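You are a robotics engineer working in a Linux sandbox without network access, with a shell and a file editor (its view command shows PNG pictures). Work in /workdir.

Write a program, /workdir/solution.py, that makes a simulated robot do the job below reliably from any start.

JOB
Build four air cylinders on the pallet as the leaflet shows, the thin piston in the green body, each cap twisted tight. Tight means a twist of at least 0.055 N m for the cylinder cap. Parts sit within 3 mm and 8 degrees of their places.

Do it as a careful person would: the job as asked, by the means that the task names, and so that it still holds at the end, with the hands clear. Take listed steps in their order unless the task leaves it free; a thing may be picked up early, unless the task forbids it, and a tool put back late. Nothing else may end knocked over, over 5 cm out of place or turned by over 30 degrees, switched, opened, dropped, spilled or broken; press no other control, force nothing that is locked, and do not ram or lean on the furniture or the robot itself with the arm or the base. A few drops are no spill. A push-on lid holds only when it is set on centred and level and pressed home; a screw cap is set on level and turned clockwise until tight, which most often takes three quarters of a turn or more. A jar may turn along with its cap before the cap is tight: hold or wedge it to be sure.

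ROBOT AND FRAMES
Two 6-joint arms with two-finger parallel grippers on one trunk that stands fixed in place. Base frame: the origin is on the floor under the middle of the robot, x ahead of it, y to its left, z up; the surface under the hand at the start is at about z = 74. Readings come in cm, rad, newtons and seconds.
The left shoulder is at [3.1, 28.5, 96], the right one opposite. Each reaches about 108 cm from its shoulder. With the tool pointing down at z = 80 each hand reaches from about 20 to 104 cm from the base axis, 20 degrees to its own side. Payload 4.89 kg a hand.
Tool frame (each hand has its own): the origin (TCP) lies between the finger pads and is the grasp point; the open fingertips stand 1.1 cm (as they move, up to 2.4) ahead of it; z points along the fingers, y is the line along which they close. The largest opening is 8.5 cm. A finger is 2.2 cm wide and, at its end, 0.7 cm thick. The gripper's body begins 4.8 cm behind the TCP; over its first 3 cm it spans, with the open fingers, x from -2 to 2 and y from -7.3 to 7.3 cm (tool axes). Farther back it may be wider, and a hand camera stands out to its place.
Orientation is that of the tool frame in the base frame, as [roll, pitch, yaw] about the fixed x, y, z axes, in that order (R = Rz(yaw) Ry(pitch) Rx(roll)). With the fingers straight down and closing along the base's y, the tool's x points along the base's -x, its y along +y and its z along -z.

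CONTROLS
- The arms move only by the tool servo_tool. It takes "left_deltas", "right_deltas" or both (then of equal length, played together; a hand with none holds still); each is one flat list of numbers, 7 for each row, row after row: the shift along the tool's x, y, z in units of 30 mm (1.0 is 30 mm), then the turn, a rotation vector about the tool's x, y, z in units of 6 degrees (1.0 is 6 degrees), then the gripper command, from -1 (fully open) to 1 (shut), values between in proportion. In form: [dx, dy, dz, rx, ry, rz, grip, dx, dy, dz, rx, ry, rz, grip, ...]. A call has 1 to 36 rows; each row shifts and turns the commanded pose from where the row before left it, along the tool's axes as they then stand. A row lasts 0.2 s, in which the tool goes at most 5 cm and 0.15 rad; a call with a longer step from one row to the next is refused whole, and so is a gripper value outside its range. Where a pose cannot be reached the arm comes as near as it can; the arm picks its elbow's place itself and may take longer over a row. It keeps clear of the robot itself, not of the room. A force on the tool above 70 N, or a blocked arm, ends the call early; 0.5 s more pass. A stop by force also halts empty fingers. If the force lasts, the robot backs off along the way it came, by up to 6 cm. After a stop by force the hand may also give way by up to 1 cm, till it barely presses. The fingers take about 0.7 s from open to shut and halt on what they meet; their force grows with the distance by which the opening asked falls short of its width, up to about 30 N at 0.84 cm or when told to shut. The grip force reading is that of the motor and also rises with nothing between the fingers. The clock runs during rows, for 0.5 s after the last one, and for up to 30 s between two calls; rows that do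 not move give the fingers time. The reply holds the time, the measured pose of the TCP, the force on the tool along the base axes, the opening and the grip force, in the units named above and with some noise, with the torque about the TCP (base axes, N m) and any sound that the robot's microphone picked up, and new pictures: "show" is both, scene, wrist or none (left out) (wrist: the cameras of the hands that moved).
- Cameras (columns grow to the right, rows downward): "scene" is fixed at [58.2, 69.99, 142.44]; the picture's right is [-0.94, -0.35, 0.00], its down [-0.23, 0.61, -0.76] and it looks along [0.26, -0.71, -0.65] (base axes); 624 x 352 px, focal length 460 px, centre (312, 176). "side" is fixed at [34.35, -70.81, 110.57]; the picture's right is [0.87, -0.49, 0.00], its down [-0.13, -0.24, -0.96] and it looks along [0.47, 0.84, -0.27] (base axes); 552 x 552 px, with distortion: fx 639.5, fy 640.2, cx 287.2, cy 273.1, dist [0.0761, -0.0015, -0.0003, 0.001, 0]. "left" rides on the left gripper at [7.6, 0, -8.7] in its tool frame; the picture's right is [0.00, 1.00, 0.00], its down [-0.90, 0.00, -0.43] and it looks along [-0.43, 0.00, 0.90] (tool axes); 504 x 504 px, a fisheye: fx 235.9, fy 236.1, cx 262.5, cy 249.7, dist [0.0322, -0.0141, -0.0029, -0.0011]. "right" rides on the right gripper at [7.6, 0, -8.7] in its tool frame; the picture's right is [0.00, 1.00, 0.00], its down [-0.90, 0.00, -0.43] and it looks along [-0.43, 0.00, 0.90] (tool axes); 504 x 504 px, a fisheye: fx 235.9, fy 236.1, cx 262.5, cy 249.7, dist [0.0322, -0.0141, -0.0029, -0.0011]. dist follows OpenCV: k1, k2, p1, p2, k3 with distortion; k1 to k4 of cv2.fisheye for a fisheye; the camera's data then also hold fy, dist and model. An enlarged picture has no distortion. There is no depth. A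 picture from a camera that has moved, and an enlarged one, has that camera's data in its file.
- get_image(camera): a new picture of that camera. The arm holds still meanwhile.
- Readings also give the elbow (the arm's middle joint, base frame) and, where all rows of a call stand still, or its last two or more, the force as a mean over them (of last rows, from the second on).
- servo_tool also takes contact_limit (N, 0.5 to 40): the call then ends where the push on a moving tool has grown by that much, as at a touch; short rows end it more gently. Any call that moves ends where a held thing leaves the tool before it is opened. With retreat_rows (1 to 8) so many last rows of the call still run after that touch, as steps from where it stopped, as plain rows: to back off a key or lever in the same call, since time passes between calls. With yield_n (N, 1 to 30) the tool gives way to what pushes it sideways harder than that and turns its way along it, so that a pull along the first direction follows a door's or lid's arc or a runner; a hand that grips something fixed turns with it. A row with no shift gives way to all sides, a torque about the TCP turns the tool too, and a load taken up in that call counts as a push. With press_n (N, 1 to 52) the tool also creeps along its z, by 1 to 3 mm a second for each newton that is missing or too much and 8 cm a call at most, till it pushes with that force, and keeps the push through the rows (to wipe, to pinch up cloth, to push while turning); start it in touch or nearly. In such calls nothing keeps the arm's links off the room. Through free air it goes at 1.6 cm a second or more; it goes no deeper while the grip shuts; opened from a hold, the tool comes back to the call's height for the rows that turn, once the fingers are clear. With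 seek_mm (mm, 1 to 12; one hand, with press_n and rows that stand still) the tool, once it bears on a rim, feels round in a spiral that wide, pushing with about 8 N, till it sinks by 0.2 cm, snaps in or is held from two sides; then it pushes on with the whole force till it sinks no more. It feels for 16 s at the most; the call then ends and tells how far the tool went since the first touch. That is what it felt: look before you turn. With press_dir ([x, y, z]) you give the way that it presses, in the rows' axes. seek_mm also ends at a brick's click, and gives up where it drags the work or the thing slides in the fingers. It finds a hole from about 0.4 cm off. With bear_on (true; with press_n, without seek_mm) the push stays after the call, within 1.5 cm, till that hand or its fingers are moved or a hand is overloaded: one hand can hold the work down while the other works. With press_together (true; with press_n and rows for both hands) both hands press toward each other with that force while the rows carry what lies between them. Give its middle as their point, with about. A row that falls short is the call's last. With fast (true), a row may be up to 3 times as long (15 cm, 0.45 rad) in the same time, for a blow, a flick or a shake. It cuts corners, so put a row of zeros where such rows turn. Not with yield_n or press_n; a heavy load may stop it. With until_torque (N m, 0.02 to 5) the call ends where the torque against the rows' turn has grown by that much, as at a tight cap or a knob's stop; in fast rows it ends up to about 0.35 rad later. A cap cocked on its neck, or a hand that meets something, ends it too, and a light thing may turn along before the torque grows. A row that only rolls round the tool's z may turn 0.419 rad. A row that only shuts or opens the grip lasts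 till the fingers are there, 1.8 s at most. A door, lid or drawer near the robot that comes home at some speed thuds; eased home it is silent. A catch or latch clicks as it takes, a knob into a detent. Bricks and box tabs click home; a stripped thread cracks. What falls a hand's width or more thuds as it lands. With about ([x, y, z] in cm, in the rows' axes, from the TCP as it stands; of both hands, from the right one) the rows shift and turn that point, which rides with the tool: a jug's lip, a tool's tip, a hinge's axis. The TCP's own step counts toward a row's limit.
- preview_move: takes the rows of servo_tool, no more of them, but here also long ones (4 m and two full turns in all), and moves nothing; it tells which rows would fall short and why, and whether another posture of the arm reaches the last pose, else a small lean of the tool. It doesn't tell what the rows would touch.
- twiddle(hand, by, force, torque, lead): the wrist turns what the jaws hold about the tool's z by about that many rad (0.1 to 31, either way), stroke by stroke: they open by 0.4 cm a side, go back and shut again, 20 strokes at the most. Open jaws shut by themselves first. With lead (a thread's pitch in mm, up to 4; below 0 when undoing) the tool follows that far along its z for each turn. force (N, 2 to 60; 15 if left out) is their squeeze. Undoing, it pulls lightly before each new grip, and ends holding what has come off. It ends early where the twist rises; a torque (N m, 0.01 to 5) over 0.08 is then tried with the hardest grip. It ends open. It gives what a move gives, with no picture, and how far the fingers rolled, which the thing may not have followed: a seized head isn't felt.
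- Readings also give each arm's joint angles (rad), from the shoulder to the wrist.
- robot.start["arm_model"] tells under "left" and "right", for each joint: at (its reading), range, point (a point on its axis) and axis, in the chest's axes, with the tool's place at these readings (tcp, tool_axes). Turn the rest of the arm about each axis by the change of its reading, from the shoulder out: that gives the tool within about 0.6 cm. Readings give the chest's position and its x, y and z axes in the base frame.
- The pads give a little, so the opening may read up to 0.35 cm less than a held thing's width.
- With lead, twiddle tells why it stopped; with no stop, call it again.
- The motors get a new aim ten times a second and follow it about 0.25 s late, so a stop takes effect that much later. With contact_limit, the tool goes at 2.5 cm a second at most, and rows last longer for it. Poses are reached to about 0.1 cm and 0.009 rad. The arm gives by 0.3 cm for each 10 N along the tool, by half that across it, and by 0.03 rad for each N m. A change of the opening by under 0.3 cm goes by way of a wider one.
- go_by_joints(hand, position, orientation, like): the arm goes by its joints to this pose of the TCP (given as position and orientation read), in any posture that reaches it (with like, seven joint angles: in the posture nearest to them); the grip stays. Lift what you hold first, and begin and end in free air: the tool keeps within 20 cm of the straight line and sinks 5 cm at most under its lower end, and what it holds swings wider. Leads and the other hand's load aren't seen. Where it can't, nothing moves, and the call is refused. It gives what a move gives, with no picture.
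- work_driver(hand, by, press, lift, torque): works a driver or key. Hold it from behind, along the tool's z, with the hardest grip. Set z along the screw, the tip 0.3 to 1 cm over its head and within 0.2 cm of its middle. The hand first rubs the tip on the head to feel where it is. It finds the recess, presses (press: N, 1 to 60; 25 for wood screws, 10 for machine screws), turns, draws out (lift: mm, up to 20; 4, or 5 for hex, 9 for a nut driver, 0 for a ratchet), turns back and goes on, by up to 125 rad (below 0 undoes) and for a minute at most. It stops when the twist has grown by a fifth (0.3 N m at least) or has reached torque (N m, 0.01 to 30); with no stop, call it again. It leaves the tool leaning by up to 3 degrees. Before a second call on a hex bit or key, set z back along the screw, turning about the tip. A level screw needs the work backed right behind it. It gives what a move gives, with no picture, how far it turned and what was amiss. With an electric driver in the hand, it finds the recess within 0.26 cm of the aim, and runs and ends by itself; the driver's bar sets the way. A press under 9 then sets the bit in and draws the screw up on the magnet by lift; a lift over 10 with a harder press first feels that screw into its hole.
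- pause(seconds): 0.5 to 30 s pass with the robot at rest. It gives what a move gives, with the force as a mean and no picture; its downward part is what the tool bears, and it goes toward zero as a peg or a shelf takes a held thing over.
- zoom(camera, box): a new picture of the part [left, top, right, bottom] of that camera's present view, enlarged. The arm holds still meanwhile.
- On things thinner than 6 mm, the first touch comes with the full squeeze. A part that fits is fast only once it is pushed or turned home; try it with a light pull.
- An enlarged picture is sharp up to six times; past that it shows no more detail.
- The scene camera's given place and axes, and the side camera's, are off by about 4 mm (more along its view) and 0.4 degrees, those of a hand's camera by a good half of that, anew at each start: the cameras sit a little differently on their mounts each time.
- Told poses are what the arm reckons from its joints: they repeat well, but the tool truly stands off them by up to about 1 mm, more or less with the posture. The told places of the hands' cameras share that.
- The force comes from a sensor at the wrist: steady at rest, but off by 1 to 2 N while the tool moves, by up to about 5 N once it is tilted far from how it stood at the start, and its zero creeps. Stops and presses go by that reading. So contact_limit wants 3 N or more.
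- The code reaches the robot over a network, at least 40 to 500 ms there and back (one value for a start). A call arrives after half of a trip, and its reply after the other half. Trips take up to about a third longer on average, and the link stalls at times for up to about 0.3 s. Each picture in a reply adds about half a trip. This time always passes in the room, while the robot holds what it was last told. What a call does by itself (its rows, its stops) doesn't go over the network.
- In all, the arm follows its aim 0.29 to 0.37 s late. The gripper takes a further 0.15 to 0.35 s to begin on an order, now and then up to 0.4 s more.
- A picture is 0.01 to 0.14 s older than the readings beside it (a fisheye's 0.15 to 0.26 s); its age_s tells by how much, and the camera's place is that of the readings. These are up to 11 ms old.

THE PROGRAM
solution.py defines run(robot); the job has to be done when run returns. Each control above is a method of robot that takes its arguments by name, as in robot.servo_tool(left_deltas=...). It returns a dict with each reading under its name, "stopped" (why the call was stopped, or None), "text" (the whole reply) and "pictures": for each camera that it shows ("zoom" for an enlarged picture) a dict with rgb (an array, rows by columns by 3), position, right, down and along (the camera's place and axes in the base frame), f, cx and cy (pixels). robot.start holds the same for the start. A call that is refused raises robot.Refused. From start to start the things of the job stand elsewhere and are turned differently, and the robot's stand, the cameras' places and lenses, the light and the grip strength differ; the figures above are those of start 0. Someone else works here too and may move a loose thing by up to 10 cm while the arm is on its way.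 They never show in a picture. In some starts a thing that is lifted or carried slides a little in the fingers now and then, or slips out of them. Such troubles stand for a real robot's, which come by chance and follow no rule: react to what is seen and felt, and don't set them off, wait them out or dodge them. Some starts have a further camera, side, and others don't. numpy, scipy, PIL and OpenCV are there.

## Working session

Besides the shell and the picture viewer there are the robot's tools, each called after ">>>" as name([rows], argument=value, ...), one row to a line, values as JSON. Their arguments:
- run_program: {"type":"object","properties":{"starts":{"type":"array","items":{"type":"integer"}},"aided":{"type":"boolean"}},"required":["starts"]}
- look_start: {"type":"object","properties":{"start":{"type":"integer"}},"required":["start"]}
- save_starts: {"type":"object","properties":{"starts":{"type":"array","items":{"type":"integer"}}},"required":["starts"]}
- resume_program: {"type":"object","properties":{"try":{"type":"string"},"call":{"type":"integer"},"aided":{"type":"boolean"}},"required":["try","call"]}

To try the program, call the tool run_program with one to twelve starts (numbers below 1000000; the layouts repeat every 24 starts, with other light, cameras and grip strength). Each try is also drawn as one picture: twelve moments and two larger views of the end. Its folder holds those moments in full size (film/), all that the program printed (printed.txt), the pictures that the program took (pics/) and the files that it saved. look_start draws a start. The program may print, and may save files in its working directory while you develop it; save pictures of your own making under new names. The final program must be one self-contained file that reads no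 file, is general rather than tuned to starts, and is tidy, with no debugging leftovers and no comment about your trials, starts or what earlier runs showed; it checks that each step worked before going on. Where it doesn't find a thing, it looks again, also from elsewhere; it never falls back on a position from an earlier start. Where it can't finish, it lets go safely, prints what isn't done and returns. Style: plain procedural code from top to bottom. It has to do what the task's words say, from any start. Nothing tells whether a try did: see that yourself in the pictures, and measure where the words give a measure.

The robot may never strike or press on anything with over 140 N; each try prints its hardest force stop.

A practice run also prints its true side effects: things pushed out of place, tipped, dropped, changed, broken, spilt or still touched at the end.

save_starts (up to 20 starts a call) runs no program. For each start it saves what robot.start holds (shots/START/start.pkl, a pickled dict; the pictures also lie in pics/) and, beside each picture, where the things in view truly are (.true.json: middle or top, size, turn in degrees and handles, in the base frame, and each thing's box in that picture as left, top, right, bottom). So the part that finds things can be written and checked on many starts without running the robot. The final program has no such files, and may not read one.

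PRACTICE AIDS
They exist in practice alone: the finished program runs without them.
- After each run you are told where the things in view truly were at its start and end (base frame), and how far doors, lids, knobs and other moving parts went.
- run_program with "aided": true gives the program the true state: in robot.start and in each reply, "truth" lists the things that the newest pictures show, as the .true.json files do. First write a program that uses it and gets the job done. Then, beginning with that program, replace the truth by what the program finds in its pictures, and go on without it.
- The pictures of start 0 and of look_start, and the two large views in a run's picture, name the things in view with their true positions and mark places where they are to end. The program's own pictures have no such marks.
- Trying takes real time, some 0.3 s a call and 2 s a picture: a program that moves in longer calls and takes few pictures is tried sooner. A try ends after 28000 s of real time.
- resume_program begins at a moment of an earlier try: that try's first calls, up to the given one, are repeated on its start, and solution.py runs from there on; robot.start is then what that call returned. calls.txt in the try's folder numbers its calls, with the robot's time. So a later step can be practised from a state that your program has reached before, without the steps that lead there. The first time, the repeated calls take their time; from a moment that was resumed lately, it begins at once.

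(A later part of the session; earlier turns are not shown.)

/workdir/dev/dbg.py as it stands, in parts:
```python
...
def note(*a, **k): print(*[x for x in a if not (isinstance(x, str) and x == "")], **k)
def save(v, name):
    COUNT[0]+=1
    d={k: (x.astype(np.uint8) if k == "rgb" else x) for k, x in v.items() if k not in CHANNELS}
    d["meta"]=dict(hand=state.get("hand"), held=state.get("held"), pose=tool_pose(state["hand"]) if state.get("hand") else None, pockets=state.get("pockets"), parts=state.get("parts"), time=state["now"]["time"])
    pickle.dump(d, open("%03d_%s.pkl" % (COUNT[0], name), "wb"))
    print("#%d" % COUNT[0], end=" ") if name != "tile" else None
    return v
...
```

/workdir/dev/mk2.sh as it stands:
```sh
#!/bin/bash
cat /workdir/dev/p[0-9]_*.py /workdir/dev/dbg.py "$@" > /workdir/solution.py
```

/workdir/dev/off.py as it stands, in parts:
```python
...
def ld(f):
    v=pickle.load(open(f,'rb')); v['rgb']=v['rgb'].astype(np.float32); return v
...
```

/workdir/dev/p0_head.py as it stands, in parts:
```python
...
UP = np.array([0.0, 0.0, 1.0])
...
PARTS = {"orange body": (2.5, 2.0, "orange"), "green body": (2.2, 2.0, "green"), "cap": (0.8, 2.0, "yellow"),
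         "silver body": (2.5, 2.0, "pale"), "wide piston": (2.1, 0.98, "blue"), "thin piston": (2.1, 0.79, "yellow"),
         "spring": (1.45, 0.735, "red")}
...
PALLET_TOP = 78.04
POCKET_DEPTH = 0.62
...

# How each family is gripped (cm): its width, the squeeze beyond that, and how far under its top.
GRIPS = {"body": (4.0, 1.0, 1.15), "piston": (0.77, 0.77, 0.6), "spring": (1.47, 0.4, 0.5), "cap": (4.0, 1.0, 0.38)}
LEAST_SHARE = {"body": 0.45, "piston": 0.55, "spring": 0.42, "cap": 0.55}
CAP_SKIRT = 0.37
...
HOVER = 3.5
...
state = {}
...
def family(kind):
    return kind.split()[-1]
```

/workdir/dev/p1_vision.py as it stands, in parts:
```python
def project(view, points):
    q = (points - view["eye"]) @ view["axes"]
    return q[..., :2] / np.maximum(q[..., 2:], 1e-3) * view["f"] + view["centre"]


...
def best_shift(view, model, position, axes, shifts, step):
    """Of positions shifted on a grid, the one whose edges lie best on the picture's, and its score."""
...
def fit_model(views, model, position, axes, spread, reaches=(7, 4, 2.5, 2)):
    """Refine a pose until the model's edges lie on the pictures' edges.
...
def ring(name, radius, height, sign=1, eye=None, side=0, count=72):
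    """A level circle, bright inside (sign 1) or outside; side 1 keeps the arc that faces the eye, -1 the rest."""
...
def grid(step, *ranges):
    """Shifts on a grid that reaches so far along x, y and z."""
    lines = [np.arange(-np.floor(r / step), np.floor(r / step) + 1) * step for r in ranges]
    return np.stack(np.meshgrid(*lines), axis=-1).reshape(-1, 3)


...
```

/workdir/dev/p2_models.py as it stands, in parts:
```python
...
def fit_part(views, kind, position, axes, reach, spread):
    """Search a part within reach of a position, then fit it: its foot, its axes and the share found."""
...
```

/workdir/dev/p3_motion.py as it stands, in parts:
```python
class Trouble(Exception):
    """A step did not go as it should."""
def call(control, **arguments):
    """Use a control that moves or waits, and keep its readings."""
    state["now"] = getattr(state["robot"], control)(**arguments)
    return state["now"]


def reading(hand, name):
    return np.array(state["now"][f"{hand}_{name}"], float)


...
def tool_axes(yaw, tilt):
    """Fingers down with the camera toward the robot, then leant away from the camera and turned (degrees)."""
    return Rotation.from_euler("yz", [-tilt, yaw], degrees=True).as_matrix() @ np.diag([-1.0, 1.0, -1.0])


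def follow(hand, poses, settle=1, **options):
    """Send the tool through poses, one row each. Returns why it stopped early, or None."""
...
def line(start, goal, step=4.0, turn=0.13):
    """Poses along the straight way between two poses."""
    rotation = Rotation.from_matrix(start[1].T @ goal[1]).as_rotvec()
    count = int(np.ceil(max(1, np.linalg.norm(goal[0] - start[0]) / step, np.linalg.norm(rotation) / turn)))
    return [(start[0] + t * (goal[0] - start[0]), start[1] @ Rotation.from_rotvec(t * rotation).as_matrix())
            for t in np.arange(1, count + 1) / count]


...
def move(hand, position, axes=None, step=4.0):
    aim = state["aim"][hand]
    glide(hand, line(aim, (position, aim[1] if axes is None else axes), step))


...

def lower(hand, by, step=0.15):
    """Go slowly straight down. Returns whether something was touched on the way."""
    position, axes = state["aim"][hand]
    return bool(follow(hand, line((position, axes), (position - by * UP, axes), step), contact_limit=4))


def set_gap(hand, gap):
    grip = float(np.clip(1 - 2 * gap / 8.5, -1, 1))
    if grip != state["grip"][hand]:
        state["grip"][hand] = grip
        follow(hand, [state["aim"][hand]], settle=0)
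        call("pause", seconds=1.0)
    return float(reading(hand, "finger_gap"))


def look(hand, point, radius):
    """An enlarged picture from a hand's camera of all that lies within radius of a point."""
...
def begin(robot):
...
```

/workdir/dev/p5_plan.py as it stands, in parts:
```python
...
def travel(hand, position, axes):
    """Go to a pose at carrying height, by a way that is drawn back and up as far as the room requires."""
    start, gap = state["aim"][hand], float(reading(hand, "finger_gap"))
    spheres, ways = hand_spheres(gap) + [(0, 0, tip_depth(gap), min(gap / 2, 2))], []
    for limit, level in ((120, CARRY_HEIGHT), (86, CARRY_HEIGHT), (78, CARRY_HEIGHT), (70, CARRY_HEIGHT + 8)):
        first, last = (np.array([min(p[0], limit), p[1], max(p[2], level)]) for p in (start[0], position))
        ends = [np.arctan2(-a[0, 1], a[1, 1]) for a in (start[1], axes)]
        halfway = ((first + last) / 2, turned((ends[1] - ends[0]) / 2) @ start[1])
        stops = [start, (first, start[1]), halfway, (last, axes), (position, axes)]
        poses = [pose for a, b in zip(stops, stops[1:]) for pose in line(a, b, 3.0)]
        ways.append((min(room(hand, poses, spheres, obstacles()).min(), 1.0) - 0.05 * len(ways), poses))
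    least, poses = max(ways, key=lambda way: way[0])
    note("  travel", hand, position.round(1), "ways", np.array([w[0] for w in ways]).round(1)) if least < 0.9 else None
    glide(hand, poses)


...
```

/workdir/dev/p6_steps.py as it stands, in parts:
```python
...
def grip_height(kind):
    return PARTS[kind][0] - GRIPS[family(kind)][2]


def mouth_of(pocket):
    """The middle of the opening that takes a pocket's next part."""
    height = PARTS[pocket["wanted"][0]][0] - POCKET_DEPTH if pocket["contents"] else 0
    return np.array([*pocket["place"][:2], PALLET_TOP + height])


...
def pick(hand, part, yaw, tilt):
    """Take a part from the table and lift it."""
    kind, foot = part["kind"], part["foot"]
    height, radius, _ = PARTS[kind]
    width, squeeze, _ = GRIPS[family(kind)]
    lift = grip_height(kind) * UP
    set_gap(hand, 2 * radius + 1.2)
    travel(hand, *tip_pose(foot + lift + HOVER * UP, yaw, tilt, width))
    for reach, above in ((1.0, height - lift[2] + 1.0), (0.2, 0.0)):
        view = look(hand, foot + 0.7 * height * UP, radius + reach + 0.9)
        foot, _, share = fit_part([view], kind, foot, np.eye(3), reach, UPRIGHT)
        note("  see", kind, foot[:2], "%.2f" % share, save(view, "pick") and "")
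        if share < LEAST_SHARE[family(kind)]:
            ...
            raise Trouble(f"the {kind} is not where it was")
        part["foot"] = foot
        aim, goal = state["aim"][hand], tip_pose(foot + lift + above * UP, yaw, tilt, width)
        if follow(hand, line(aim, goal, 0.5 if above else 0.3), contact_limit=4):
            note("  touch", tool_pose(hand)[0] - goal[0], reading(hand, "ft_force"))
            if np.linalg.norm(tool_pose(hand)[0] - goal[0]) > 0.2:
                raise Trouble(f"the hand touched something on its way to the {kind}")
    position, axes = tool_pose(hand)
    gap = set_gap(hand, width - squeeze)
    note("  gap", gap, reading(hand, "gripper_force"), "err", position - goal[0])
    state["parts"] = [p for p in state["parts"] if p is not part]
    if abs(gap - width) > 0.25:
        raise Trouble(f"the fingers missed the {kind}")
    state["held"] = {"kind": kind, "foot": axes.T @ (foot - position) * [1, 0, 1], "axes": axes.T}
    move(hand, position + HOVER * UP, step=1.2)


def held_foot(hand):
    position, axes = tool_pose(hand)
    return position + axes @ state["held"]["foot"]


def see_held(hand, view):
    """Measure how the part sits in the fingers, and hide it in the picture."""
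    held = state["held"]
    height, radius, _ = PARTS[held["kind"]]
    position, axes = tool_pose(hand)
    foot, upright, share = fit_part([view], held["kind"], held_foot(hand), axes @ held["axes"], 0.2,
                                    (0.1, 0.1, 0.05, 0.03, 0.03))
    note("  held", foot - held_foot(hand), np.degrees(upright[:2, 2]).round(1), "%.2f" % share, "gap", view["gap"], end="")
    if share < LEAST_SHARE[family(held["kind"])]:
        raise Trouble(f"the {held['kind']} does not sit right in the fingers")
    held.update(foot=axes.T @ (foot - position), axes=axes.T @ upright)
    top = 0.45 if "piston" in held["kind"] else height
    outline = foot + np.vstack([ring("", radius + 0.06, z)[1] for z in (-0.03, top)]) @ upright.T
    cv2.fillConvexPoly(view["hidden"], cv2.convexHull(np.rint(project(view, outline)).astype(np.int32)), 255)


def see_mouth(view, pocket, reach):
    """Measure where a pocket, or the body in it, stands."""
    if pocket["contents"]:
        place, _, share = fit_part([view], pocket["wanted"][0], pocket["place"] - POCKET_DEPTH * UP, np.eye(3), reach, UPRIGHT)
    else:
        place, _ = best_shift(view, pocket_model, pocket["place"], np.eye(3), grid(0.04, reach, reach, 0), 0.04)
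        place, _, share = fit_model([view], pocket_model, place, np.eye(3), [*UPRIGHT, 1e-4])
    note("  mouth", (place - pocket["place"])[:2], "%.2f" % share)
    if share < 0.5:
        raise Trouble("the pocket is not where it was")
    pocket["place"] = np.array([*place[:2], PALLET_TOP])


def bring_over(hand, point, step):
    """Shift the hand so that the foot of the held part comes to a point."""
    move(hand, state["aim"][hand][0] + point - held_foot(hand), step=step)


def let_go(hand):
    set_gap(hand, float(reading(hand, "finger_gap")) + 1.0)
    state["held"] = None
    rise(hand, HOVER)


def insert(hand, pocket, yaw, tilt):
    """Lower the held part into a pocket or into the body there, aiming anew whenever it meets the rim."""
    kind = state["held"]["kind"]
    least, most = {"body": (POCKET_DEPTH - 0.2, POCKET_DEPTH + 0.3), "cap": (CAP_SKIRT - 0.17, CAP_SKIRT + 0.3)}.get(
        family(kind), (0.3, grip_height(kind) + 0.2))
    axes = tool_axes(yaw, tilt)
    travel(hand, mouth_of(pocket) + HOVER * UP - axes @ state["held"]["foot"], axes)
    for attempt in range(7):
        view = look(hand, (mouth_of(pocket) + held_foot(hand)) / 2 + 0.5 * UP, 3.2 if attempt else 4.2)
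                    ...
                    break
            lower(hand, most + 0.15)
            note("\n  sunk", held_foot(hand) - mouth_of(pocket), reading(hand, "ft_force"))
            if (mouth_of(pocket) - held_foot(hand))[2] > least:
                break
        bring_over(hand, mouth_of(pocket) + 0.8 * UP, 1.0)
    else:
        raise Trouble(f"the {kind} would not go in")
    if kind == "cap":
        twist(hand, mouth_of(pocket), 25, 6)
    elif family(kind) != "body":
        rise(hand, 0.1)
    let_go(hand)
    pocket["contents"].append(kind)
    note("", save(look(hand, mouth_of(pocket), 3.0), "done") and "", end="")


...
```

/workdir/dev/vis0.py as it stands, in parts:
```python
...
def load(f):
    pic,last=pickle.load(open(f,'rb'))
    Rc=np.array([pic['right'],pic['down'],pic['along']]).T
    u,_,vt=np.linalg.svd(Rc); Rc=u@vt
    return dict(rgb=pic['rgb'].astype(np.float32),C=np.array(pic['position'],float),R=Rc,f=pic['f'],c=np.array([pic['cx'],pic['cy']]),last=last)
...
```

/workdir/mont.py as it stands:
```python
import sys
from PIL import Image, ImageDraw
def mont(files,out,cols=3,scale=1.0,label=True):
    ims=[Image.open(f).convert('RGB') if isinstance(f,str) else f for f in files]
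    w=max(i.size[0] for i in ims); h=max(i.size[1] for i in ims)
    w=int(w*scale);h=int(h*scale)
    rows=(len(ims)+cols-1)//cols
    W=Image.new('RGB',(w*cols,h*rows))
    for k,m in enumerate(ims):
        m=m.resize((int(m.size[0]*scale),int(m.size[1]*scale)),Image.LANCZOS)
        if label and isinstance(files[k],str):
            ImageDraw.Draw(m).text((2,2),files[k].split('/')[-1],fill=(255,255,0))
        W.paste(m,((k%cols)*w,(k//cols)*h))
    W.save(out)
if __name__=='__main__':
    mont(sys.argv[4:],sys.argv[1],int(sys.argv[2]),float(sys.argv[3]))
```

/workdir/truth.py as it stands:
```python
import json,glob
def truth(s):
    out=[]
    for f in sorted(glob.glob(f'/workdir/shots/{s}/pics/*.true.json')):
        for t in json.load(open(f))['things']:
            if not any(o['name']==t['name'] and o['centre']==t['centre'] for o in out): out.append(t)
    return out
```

View /tmp/m.png

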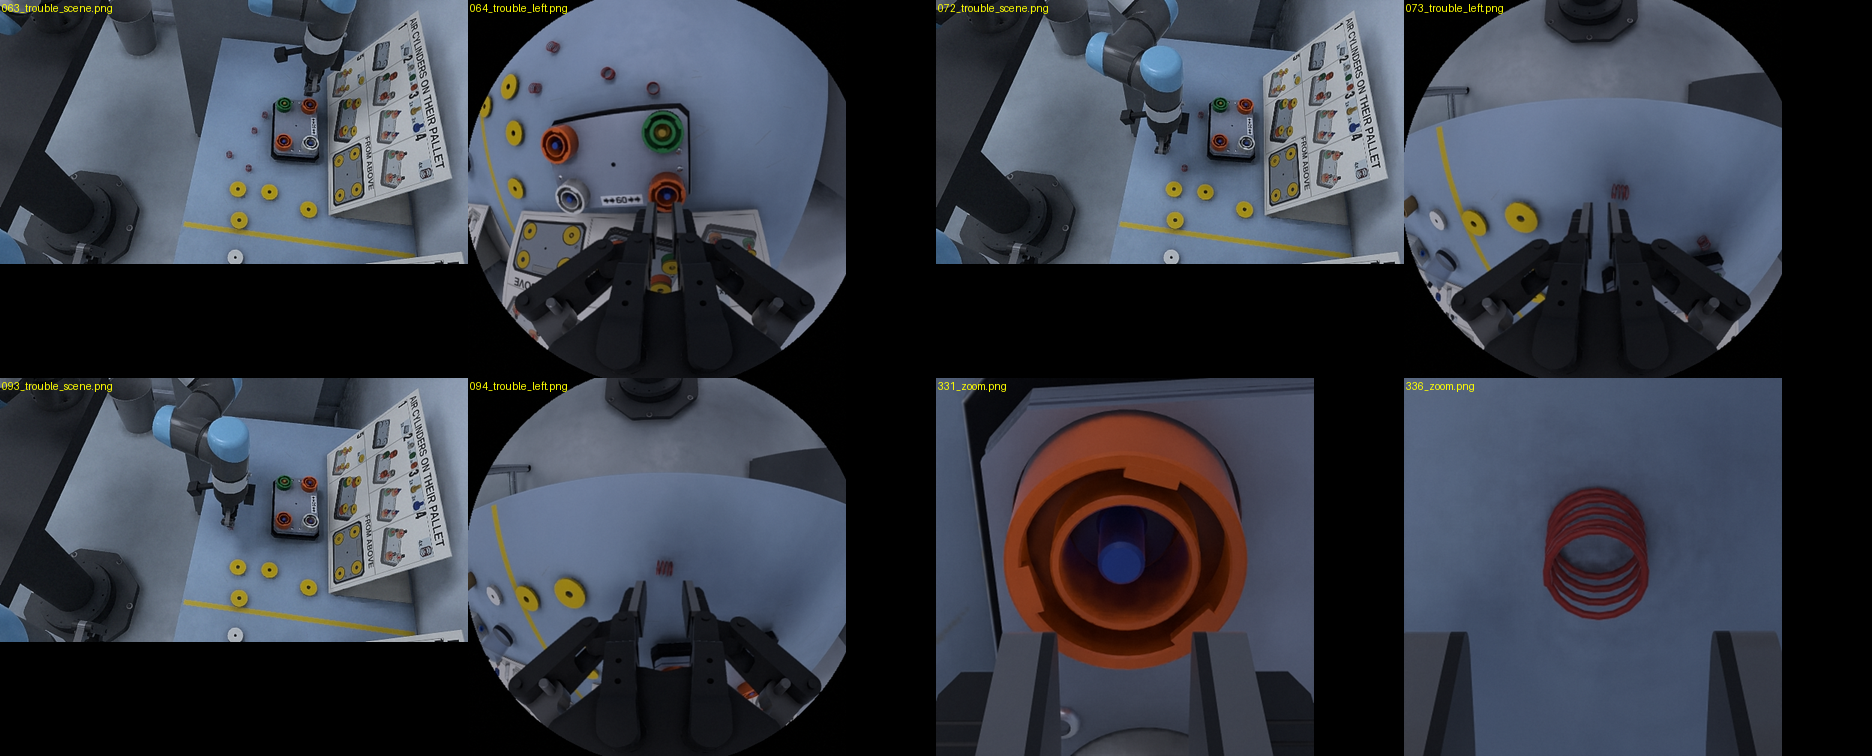

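```bash
cd /workdir; head -4 runs/020_start26/printed.txt; sed -n 250,300p runs/019_start26/calls.txt | cut -c1-150
```

```text
y cmd   0   2   4   6   8  10  12  14  16  18  20  22  24  26  28  30  32  34  36  38  40  38  36  34  32  30  28  26  24  22  20  18  16  14  12  10   8   6   4   2  -0
   x      4   4   4   4   3   3   3   3   3   0   0   0   0   0   2   2   2   2   2  -4  -4  -4  -4  -2  -2  -2  -1  -2   0   0   0   0   0   3   3   3   3   3   4   5   5
   y      0  -1  -1  -1   9   8   8   8   8  21  20  20  20  20  31  30  30  30  30  38  38  38  38  28  29  29  29  29  17  18  18  18  18   6   7   7   7   7   1   2   2
   z      3   4   4   4   3   2   2   2   2   3   3   3   3   3   3   3   4   3   3   3   3   3   3   5   5   4   5   4   5   5   5   5   5   3   4   4   4   4   4   5   5
250 409.4 s servo_tool
251 409.7 s zoom
252 412.1 s servo_tool
253 413.8 s servo_tool
254 415.6 s pause
255 417.2 s servo_tool
256 421.1 s servo_tool
257 421.3 s zoom
258 423.2 s servo_tool
259 423.4 s zoom
260 425.1 s servo_tool
261 426.4 s servo_tool
262 427.7 s servo_tool
263 429.0 s servo_tool
264 432.6 s servo_tool
265 433.9 s servo_tool
266 435.4 s servo_tool
267 437.1 s pause
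268 439.0 s servo_tool
269 439.3 s zoom
270 440.9 s servo_tool
271 442.6 s pause
272 445.9 s servo_tool
273 446.1 s zoom
274 448.1 s servo_tool
275 448.4 s zoom
276 450.8 s servo_tool
277 452.4 s servo_tool
278 454.2 s pause
279 455.9 s servo_tool
280 458.5 s servo_tool
281 458.8 s zoom
282 460.6 s servo_tool
283 460.9 s zoom
284 462.5 s servo_tool
285 463.8 s servo_tool
286 465.1 s servo_tool
287 466.4 s servo_tool
288 470.1 s servo_tool
289 471.3 s servo_tool
290 472.8 s servo_tool
291 474.5 s pause
292 476.4 s servo_tool
293 476.7 s zoom
294 478.5 s servo_tool
295 480.2 s pause
296 483.3 s servo_tool
297 483.6 s zoom
298 486.0 s servo_tool
299 486.2 s zoom
300 488.6 s servo_tool
```

```bash
cd /workdir/dev
cat > t13.py <<'E'
from off import *
import off
off.note=lambda *a,**k:None
D=sys.argv[1]
for f in sorted(glob.glob(D+'/*_ins.pkl')):
    v=ld(f); m=v['meta']; p,R=m['pose']; held=m['held']; foot=p+R@held['foot']
    pk=min(m['pockets'],key=lambda k:np.linalg.norm(k['place'][:2]-foot[:2])); mouth=mouth_of(pk)
    f1,A,q=fit_part([v],held['kind'],foot,R@held['axes'],.2,(.3,.3,.3,.03,.03))
    f2,A2,q2=fit_part([v],held['kind'],foot,R@held['axes'],.2,(.3,.3,.3,.002,.002))
    H,r,_=PARTS[held['kind']]; top=.45 if 'piston' in held['kind'] else H
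    o=f1+np.vstack([ring('',r+.06,z)[1] for z in (-.03,top)])@A.T
    cv2.fillConvexPoly(v['hidden'],cv2.convexHull(np.rint(project(v,o)).astype(np.int32)),255)
    if pk['contents']: t0=pk['place']-POCKET_DEPTH*UP; t,_,qt=fit_part([v],pk['wanted'][0],t0,np.eye(3),.3,(1,1,.3,1e-4,1e-4))
    else:
        t0=pk['place']; t,_=best_shift(v,pocket_model,t0,np.eye(3),grid(.04,.3,.3,0),.04); t,_,qt=fit_model([v],pocket_model,t,np.eye(3),[1,1,.3,1e-4,1e-4,1e-4])
    print(os.path.basename(f)[:3],held['kind'][:6],'h %.1f'%(foot-mouth)[2],'held',f1-foot,f2-foot,'target',t-t0,'%.2f %.2f'%(q,qt),'dz %.3f'%((t-t0)[2]-(f1-foot)[2]))
E
python3 t13.py ../runs/019_start26
```

```text
011 orange h 3.5 held [ 0.036  0.003 -0.071] [ 0.013 -0.001 -0.053] target [-0.064 -0.029 -0.01 ] 0.63 1.00 dz 0.061
012 orange h 0.8 held [ 0.07   0.001 -0.075] [ 0.023 -0.    -0.035] target [0.034 0.015 0.002] 0.64 0.97 dz 0.077
016 green  h 3.5 held [-0.001 -0.005 -0.023] [-0.038 -0.002  0.008] target [-0.019 -0.003 -0.01 ] 0.70 1.00 dz 0.013
017 green  h 0.8 held [ 0.038 -0.004 -0.039] [ 0.014 -0.002 -0.021] target [ 0.002 -0.012  0.004] 0.68 1.00 dz 0.042
021 silver h 3.4 held [ 0.029 -0.005 -0.05 ] [-0.005 -0.013 -0.017] target [-0.045  0.043  0.006] 0.63 1.00 dz 0.056
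022 silver h 0.8 held [ 0.065  0.006 -0.062] [ 0.016  0.006 -0.024] target [-0.002 -0.004  0.004] 0.60 1.00 dz 0.066
023 silver h 0.8 held [ 0.056  0.005 -0.05 ] [ 0.002 -0.001 -0.006] target [ 0.015 -0.007 -0.   ] 0.63 1.00 dz 0.050
024 silver h 0.8 held [ 0.051  0.01  -0.031] [-0.002  0.005  0.009] target [-0.02   0.015  0.026] 0.61 1.00 dz 0.057
025 silver h 0.7 held [ 0.043  0.002 -0.041] [-0.012 -0.015  0.016] target [-0.023 -0.006  0.01 ] 0.62 1.00 dz 0.050
026 silver h 0.7 held [ 0.038  0.005 -0.03 ] [ 0.007  0.007 -0.008] target [ 0.005 -0.011  0.011] 0.62 1.00 dz 0.041
027 silver h 0.7 held [ 0.033 -0.004 -0.034] [-0.003 -0.004 -0.006] target [ 0.01   0.019 -0.004] 0.62 1.00 dz 0.030
032 silver h 3.5 held [ 0.047 -0.009 -0.052] [ 0.035 -0.005 -0.042] target [-0.024  0.003  0.001] 0.66 1.00 dz 0.053
033 silver h 0.8 held [ 0.063  0.005 -0.061] [ 0.021  0.007 -0.03 ] target [ 0.025 -0.028  0.034] 0.65 1.00 dz 0.096
034 silver h 0.8 held [ 0.049  0.002 -0.042] [ 0.011 -0.    -0.014] target [-0.039  0.014  0.033] 0.63 1.00 dz 0.076
038 orange h 3.4 held [ 0.049 -0.011 -0.048] [ 0.006 -0.004 -0.013] target [ 0.001  0.04  -0.009] 0.71 1.00 dz 0.039
039 orange h 0.8 held [ 0.052 -0.004 -0.05 ] [ 0.012 -0.003 -0.017] target [-0.024 -0.004  0.001] 0.64 1.00 dz 0.051
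043 wide p h 3.5 held [-0.016  0.001 -0.04 ] [-0.013  0.    -0.049] target [ 0.013 -0.019 -0.018] 0.90 0.94 dz 0.022
044 wide p h 0.8 held [ 0.021  0.001 -0.032] [ 0.025  0.001 -0.042] target [ 0.023 -0.003 -0.021] 0.85 0.77 dz 0.011
048 thin p h 3.5 held [-0.007  0.001 -0.047] [-0.001  0.001 -0.063] target [-0.002 -0.022  0.049] 1.00 0.92 dz 0.097
049 thin p h 0.8 held [ 0.033  0.005 -0.034] [ 0.037  0.005 -0.043] target [-0.027  0.009  0.069] 0.97 0.76 dz 0.102
053 wide p h 3.5 held [-0.009  0.    -0.106] [-0.019  0.    -0.093] target [-0.037  0.048  0.008] 0.95 0.92 dz 0.114
054 wide p h 0.8 held [ 0.053 -0.005 -0.106] [ 0.044 -0.005 -0.094] target [-0.006 -0.005 -0.026] 0.92 0.76 dz 0.080
058 wide p h 3.5 held [-0.021 -0.011 -0.016] [-0.023 -0.011 -0.014] target [ 0.035  0.    -0.032] 0.92 0.93 dz -0.016
059 wide p h 0.8 held [ 0.021  0.003 -0.031] [ 0.012  0.003 -0.015] target [-0.014  0.009 -0.013] 0.89 0.80 dz 0.018
067 spring h 3.5 held [-0.067 -0.007  0.044] [-0.063 -0.006  0.043] target [0.008 0.023 0.014] 0.69 0.92 dz -0.029
068 spring h 0.8 held [-0.005 -0.011  0.003] [-0.004 -0.009  0.005] target [-0.012 -0.005 -0.007] 0.53 0.78 dz -0.010
076 spring h 3.4 held [-0.084  0.012  0.031] [-0.08   0.009  0.026] target [-0.018 -0.01   0.045] 0.67 0.91 dz 0.014
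077 spring h 0.9 held [-0.014  0.002  0.032] [-0.014  0.001  0.033] target [0.016 0.001 0.097] 0.76 0.71 dz 0.065
089 spring h 3.5 held [-0.037 -0.004  0.055] [-0.024 -0.004  0.044] target [-0.101 -0.031 -0.03 ] 0.77 0.92 dz -0.085
090 spring h 0.8 held [-0.047  0.005  0.066] [-0.042  0.005  0.061] target [ 0.003 -0.015  0.006] 0.78 0.81 dz -0.060
```

```bash
cd /workdir/dev; python3 - <<'E'
s=open('p6_steps.py').read()
s=s.replace("(0.1, 0.1, 0.05, 0.03, 0.03))","(0.15, 0.1, 0.15, 0.03, 0.03))")
a=s.index('def bring_over('); b=s.index('def let_go(')
s=s[:a]+'''def bring_over(hand, point):
    """Bring the foot of the held part down to a point, each time by the same way, so that the arm's error repeats."""
    goal, axes = state["aim"][hand][0] + point - held_foot(hand), state["aim"][hand][1]
    way = np.array([[-0.3, -0.3, 0.5]] * 2 + [[0, 0, 0.5]] * 2 + [[0, 0, 0.25], [0, 0, 0]])
    for _ in range(4):
        if follow(hand, [(state["aim"][hand][0] + 0.3 * UP, axes)] + [(goal + w, axes) for w in way], settle=0):
            raise Trouble("the hand was stopped over the pocket")
        miss = held_foot(hand) - point
        note("  miss", miss, end="")
        if np.linalg.norm(miss[:2]) < 0.03:
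            break
        goal = goal - miss


'''+s[b:]
a=s.index('def insert('); b=s.index('    if kind == "cap":')
s=s[:a]+'''def sink(hand, mouth, eye, least, most):
    """Lower the held part into an opening, trying round about where it meets the rim. Returns whether it went in.

    A rim met higher or lower than expected lies that much nearer or farther along the line of sight.
    """
    for attempt, aside in enumerate(([0, 0, 0], [0, 0, 0], [-0.05, 0, 0], [0.05, 0, 0])):
        bring_over(hand, mouth + state["aim"][hand][1] @ aside + 0.15 * UP)
        lower(hand, most + 0.15)
        depth = mouth[2] - held_foot(hand)[2]
        note("\\n  sunk", held_foot(hand) - mouth, reading(hand, "ft_force"))
        if 0.15 < depth < least:
            lower(hand, most - depth, limit=9)
            depth = mouth[2] - held_foot(hand)[2]
            note("  pushed", held_foot(hand) - mouth, reading(hand, "ft_force"))
        if depth > least:
            return True
        if attempt == 0:
            mouth = mouth - np.clip(depth, -0.15, 0.15) * (eye - mouth) / (eye - mouth)[2]
    return False


def insert(hand, pocket, yaw, tilt):
    """Put the held part into a pocket or into the body there."""
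    kind = state["held"]["kind"]
    least, most = {"body": (POCKET_DEPTH - 0.2, POCKET_DEPTH + 0.3), "cap": (CAP_SKIRT - 0.15, CAP_SKIRT + 0.3)}.get(
        family(kind), (0.4, grip_height(kind) + 0.2))
    axes = tool_axes(yaw, tilt)
    travel(hand, mouth_of(pocket) + HOVER * UP - axes @ state["held"]["foot"], axes)
    for attempt in range(4):
        view = look(hand, (mouth_of(pocket) + held_foot(hand)) / 2 + 0.5 * UP, 3.2 if attempt else 4.2)
        note("", save(view, "ins") and "", end="")
        see_held(hand, view)
        mouth = see_mouth(view, pocket, 0.25 if attempt else 0.9)
        if attempt and sink(hand, mouth, view["eye"], least, most):
            break
        move(hand, state["aim"][hand][0] + mouth + 0.8 * UP - held_foot(hand), step=1.0)
    else:
        raise Trouble(f"the {kind} would not go in")
'''+s[b:]
a=s.index('def see_mouth('); b=s.index('def bring_over(')
s=s[:a]+'''def see_mouth(view, pocket, reach):
    """Measure the middle of the opening that takes a pocket's next part."""
    mouth, spread = mouth_of(pocket), (1, 1, 0.05, 1e-4, 1e-4)
    if pocket["contents"]:
        height = PARTS[pocket["wanted"][0]][0] * UP
        place, _, share = fit_part([view], pocket["wanted"][0], mouth - height, np.eye(3), reach, spread)
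        place = place + height
    else:
        place, _ = best_shift(view, pocket_model, mouth, np.eye(3), grid(0.04, reach, reach, 0), 0.04)
        place, _, share = fit_model([view], pocket_model, place, np.eye(3), [*spread, 1e-4])
    note("  mouth", place - mouth, "%.2f" % share)
    if share < 0.5:
        raise Trouble("the pocket is not where it was")
    pocket["place"] = np.array([*place[:2], PALLET_TOP])
    return place


'''+s[b:]
s=s.replace("width, squeeze, _ = GRIPS[family(kind)]","width = GRIPS[family(kind)][0]").replace("gap = set_gap(hand, width - squeeze)","gap = set_gap(hand, max(width - 1.0, 0))").replace("GRIPS[family(kind)][2]","GRIPS[family(kind)][1]")
open('p6_steps.py','w').write(s)
s=open('p0_head.py').read()
a=s.index('# How each family'); b=s.index('LEAST_SHARE')
s=s[:a]+'''# How each family is gripped (cm): its width there, and how far under its top the fingertips reach.
GRIPS = {"body": (4.0, 1.15), "piston": (0.77, 0.6), "spring": (1.47, 0.5), "cap": (4.0, 0.38)}
'''+s[b:]
open('p0_head.py','w').write(s)
s=open('p3_motion.py').read()
s=s.replace("def lower(hand, by, step=0.15):","def lower(hand, by, step=0.15, limit=4):").replace("step), contact_limit=4))","step), contact_limit=limit))")
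s=s.replace('''        follow(hand, [state["aim"][hand]], settle=0)
        call("pause", seconds=1.0)
''','''        follow(hand, [state["aim"][hand]], settle=3)
''')
open('p3_motion.py','w').write(s)
s=open('p5_plan.py').read()
s=s.replace("if least < 0.9 else None","if least < 0.4 else None")
open('p5_plan.py','w').write(s)
E
cat >> dbg.py <<'E'
def restore(robot, run, pkl, call_no=None):
    "set the state up as it was when a view was saved (resumed runs)"
    import re
    begin(robot)
    m = pickle.load(open("/workdir/runs/%s/%s" % (run, pkl), "rb"))["meta"]
    for k in m.get("state", {}): state[k] = m["state"][k]
    return m
E
python3 - <<'E'
s=open('dbg.py').read()
s=s.replace('time=state["now"]["time"])','time=state["now"]["time"],\n        state={k: x for k, x in state.items() if k not in ("robot", "now", "lens")} if name in ("done", "mark") else None)')
open('dbg.py','w').write(s)
E
./mk2.sh
```

```text
(no output)
```

>>> run_program(starts=[26,35])

```text
start 26: the program ran to its end; ended at 1128 s after 540 calls; force stops 0; side effects: none; picture: runs/021_start26/film.png
truly, at the start (base frame, cm): assembly pallet middle [80.6, 13.6, 76.0], turned 3.0 degrees; wide-bore cylinder body middle [69.5, 33.7, 75.2], turned 104.0 degrees; wide piston middle [83.9, 32.2, 75.0], turned 144.0 degrees; coil spring middle [64.4, 4.6, 74.7], turned -112.0 degrees; narrow-bore cylinder body middle [78.3, 32.1, 75.1], turned -61.0 degrees; thin piston middle [71.0, 22.1, 75.0], turned -83.0 degrees; coil spring middle [70.0, 12.6, 74.7], turned -34.0 degrees; wide-bore cylinder body middle [65.3, 22.0, 75.2], turned -36.0 degrees; wide piston middle [78.3, 41.2, 75.0], turned 141.0 degrees; coil spring middle [69.8, 1.5, 74.7], turned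 -129.0 degrees; wide-bore cylinder body middle [63.3, 35.5, 75.2], turned -82.0 degrees; wide piston middle [67.4, 8.3, 75.0], turned 108.0 degrees; coil spring middle [62.3, 14.9, 74.7], turned 66.0 degrees; cylinder cap middle [67.9, -4.4, 74.4], turned -3.0 degrees; cylinder cap middle [85.1, -7.2, 74.4], turned 101.0 degrees; cylinder cap middle [75.6, -4.1, 74.4], turned -94.0 degrees
truly, at the end (base frame, cm): assembly pallet middle [81.3, 13.1, 76.0], turned -2.0 degrees; wide-bore cylinder body middle [77.9, 7.5, 78.7], turned 99.0 degrees; wide piston middle [84.4, 7.3, 78.8], turned 140.0 degrees; coil spring middle [84.4, 7.3, 78.9], turned -117.0 degrees; narrow-bore cylinder body middle [78.1, 18.9, 78.6], turned 141.0 degrees; thin piston middle [78.2, 19.0, 78.8], turned 129.0 degrees; coil spring middle [78.1, 18.9, 78.9], turned 169.0 degrees; wide-bore cylinder body middle [84.4, 7.3, 78.7], turned -44.0 degrees; wide piston middle [84.7, 18.7, 78.8], turned -69.0 degrees; coil spring middle [77.9, 7.6, 78.9], turned -129.0 degrees; wide-bore cylinder body middle [84.7, 18.7, 78.7], turned 116.0 degrees; wide piston middle [77.8, 7.6, 78.8], turned 102.0 degrees; coil spring middle [84.7, 18.8, 78.9], turned -93.0 degrees; cylinder cap middle [78.1, 18.9, 79.7], turned 166.0 degrees; cylinder cap middle [85.1, -7.2, 74.4], turned 101.0 degrees; cylinder cap middle [84.7, 18.7, 80.0], turned 69.0 degrees
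h [ 0.108 -0.116  0.069]
  pressed [77.68 19.06 82.43] [-6.6  0.7 42.9] -0.054  turned [77.59 19.04 82.42] [-2.5  5.9 42.3] -0.009 None
#98   cap [ 0.14  -0.113  0.115] [ 0.1 -0. ] 0.78
  touch [ 0.168 -0.146  0.069]
  pressed [77.76 19.02 82.4 ] [-8.3  1.5 50.2] -0.064  turned [77.69 18.99 82.41] [-4.6  5.8 50.2] 0.010 None
#99   cap [ 0.16  -0.131  0.104] [0.1 0. ] 0.76
  touch [ 0.148 -0.116  0.069]
  pressed [77.74 19.05 82.4 ] [-9.5  1.4 50.5] -0.062  turned [77.7  19.04 82.4 ] [-6.1  7.8 50.2] 0.014 None
Trouble: the cap did not come tight.
#101tighten 1.5 30 left 0
#102   cap [ 0.247 -0.157  0.099] [0. 0.] 0.78
  touch [ 0.218 -0.216  0.069]
  pressed [77.78 18.98 82.42] [-6.5  1.  41.1] -0.044  turned [77.67 19.03 82.42] [-2.3  2.7 41.7] -0.001 None
#103   cap [ 0.258 -0.139  0.093] [0.1 0. ] 0.78
  touch [ 0.258 -0.186  0.079]
  pressed [77.84 18.98 82.41] [-8.8  1.2 50.5] -0.057  turned [77.74 18.97 82.4 ] [-2.9  6.5 49.6] 0.019 None
#104   cap [ 0.301 -0.161  0.095] [0.1 0. ] 0.76
  touch [ 0.278 -0.176  0.059]
  pressed [77.89 19.   82.41] [-8.9  1.1 50.3] -0.033  turned [77.78 18.97 82.41] [-3.5  7.9 50. ] 0.019 None
Trouble: the cap did not come tight.
#106tighten 1.5 30 left 0
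#107   cap [ 0.367 -0.195  0.115] [0. 0.] 0.77
  touch [ 0.418 -0.236  0.049]
  pressed [78.   18.98 82.43] [-6.9  1.2 42. ] -0.021  turned [77.86 18.92 82.41] [-3.   5.4 42.3] 0.009 None
#108   cap [ 0.39  -0.192  0.086] [ 0.1 -0. ] 0.78
  touch [ 0.408 -0.236  0.059]
  pressed [78.   18.96 82.39] [-8.6  1.5 50.2] -0.043  turned [77.92 18.93 82.4 ] [-5.2  6.1 51.5] 0.030 None
#109   cap [ 0.435 -0.219  0.074] [ 0.1 -0.1] 0.77
  touch [ 0.418 -0.226  0.049]
  pressed [78.06 18.95 82.41] [-8.7  1.2 49.9] -0.022  turned [77.96 18.91 82.41] [-2.7  5.1 49.4] 0.041 None
Trouble: the cap did not come tight.
#111tighten 1.5 30 left 0
#112   cap [ 0.476 -0.25   0.108] [ 0. -0.] 0.75
  touch [ 0.448 -0.196  0.039]
  pressed [78.07 18.96 82.43] [-6.7  2.8 40.6] -0.036  turned [77.98 18.94 82.42] [-1.4  6.9 42.2] 0.023 None
#113   cap [ 0.528 -0.263  0.091] [ 0. -0.] 0.77
  touch [ 0.518 -0.306  0.069]
  pressed [78.11 18.89 82.42] [-8.6  1.4 49.9] -0.024  turned [78.03 18.87 82.42] [-6.8  7.8 49.6] 0.048 None
#114   cap [ 0.587 -0.29   0.113] [0.1 0. ] 0.78
  touch [ 0.588 -0.316  0.069]
  pressed [78.14 18.87 82.42] [-8.9  1.4 50.1] -0.034  turned [78.11 18.88 82.42] [-6.   5.7 49.8] 0.031 None
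Trouble: the cap did not come tight.
#116Not done: one step failed again and again.

start 35: the program ran to its end; ended at 913 s after 464 calls; force stops 0; side effects: none; picture: runs/021_start35/film.png
truly, at the start (base frame, cm): assembly pallet middle [90.7, 4.2, 76.0], turned -2.0 degrees; wide-bore cylinder body middle [87.0, 17.9, 75.2], turned -68.0 degrees; wide piston middle [80.3, 11.0, 75.0], turned -88.0 degrees; coil spring middle [80.1, -13.7, 74.7], turned -55.0 degrees; narrow-bore cylinder body middle [94.8, 30.1, 75.1], turned 45.0 degrees; thin piston middle [76.9, -6.1, 75.0], turned 60.0 degrees; coil spring middle [90.1, -28.9, 74.7], turned 15.0 degrees; wide-bore cylinder body middle [74.4, 18.6, 75.2], turned -35.0 degrees; wide piston middle [81.2, -2.3, 75.0], turned -160.0 degrees; coil spring middle [72.3, 5.2, 74.7], turned 32.0 degrees; wide-bore cylinder body middle [76.9, 28.5, 75.2], turned -56.0 degrees; wide piston middle [93.9, 19.3, 75.0], turned 10.0 degrees; coil spring middle [78.0, -24.1, 74.7], turned -166.0 degrees; cylinder cap middle [71.3, -11.2, 74.4], turned -72.0 degrees; cylinder cap middle [87.3, -23.0, 74.4], turned 14.0 degrees; cylinder cap middle [87.2, -9.4, 74.4], turned 154.0 degrees
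truly, at the end (base frame, cm): assembly pallet middle [91.0, 3.9, 76.0], turned -5.0 degrees; wide-bore cylinder body middle [87.3, -1.6, 78.7], turned -21.0 degrees; wide piston middle [87.3, -1.5, 78.8], turned -88.0 degrees; coil spring middle [94.8, 9.4, 78.9], turned -68.0 degrees; narrow-bore cylinder body middle [88.2, 9.8, 78.6], turned -92.0 degrees; thin piston middle [88.3, 9.8, 78.8], turned -48.0 degrees; coil spring middle [93.9, -2.2, 78.9], turned 102.0 degrees; wide-bore cylinder body middle [93.9, -2.2, 78.7], turned -52.0 degrees; wide piston middle [93.9, -2.2, 78.8], turned -156.0 degrees; coil spring middle [88.3, 9.8, 78.9], turned -123.0 degrees; wide-bore cylinder body middle [94.8, 9.4, 78.7], turned -58.0 degrees; wide piston middle [94.8, 9.4, 78.8], turned -11.0 degrees; coil spring middle [87.4, -1.5, 78.9], turned -126.0 degrees; cylinder cap middle [71.3, -11.2, 74.4], turned -72.0 degrees; cylinder cap middle [87.3, -23.0, 74.4], turned 14.0 degrees; cylinder cap middle [87.2, -9.4, 74.4], turned 154.0 degrees
0.115 -0.177  0.069]
  pressed [87.82 10.02 82.42] [-6.6  1.  42.2] -0.014  turned [87.72  9.97 82.43] [-2.3  5.2 41.6] 0.018 None
#91   cap [ 0.123 -0.134  0.118] [ 0.1 -0. ] 0.77
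  touch [ 0.135 -0.147  0.059]
  pressed [87.83 10.01 82.41] [-6.   2.1 50.2] -0.021  turned [87.8  10.02 82.42] [-4.3  6.1 50.4] 0.032 None
#92   cap [ 0.125 -0.212  0.115] [0.1 0. ] 0.76
  touch [ 0.085 -0.277  0.079]
  pressed [87.85  9.9  82.4 ] [-6.2  1.7 50.3] -0.023  turned [87.74  9.92 82.4 ] [-3.6  5.4 50.3] 0.028 None
Trouble: the cap did not come tight.
#94tighten 1.5 30 left 0
#95   cap [ 0.215 -0.212  0.094] [ 0.1 -0. ] 0.78
  touch [ 0.175 -0.247  0.079]
  pressed [87.9   9.94 82.43] [-4.7  1.5 41. ] -0.021  turned [87.82  9.97 82.43] [-2.9  1.9 42.7] 0.019 None
#96   cap [ 0.155 -0.189  0.096] [0.1 0. ] 0.79
  touch [ 0.125 -0.187  0.059]
  pressed [87.9   9.92 82.41] [-7.8  1.4 49.6] -0.025  turned [87.85  9.95 82.4 ] [-4.3  5.8 50. ] 0.032 None
#97   cap [ 0.291 -0.204  0.111] [0.1 0. ] 0.76
  touch [ 0.275 -0.227  0.069]
  pressed [88.    9.87 82.39] [-7.6  1.2 51.2] -0.038  turned [87.93  9.96 82.41] [-4.2  2.6 49.4] 0.009 None
Trouble: the cap did not come tight.
#99tighten 1.5 30 left 0
#100   cap [ 0.274 -0.23   0.09 ] [0.2 0.1] 0.77
  touch [ 0.285 -0.217  0.079]
  pressed [88.02  9.93 82.42] [-5.1  2.2 43.3] -0.029  turned [87.97  9.9  82.42] [-1.9  5.3 43.1] 0.003 None
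#101   cap [ 0.341 -0.261  0.089] [ 0.1 -0. ] 0.77
  touch [ 0.315 -0.297  0.069]
  pressed [88.03  9.84 82.42] [-6.9  2.  50.9] -0.035  turned [87.99  9.91 82.41] [-2.9  3.6 49.9] 0.000 None
#102   cap [ 0.315 -0.239  0.104] [ 0.2 -0. ] 0.77
  touch [ 0.265 -0.327  0.069]
  pressed [88.03  9.83 82.41] [-5.2  0.  50.1] -0.027  turned [87.94  9.91 82.4 ] [-3.1  3.1 50.6] 0.019 None
Trouble: the cap did not come tight.
#104tighten 1.5 30 left 0
#105   cap [ 0.416 -0.245  0.087] [0.1 0. ] 0.76
  touch [ 0.395 -0.237  0.079]
  pressed [88.12  9.9  82.42] [-4.3  1.5 41.6] -0.001  turned [88.09  9.9  82.41] [-1.   2.7 40.6] -0.009 None
#106   cap [ 0.428 -0.259  0.09 ] [ 0.1 -0.1] 0.77
  touch [ 0.415 -0.287  0.049]
  pressed [88.16  9.85 82.41] [-5.5  1.5 49.8] -0.013  turned [88.09  9.87 82.41] [-4.7  5.7 49.5] 0.019 None
#107   cap [ 0.522 -0.241  0.095] [ 0.2 -0. ] 0.76
  touch [ 0.515 -0.247  0.069]
  pressed [88.25  9.89 82.4 ] [-6.6  2.1 48.8] -0.002  turned [88.16  9.83 82.4 ] [-5.3  5.4 50.8] 0.015 None
Trouble: the cap did not come tight.
#109Not done: one step failed again and again.
```

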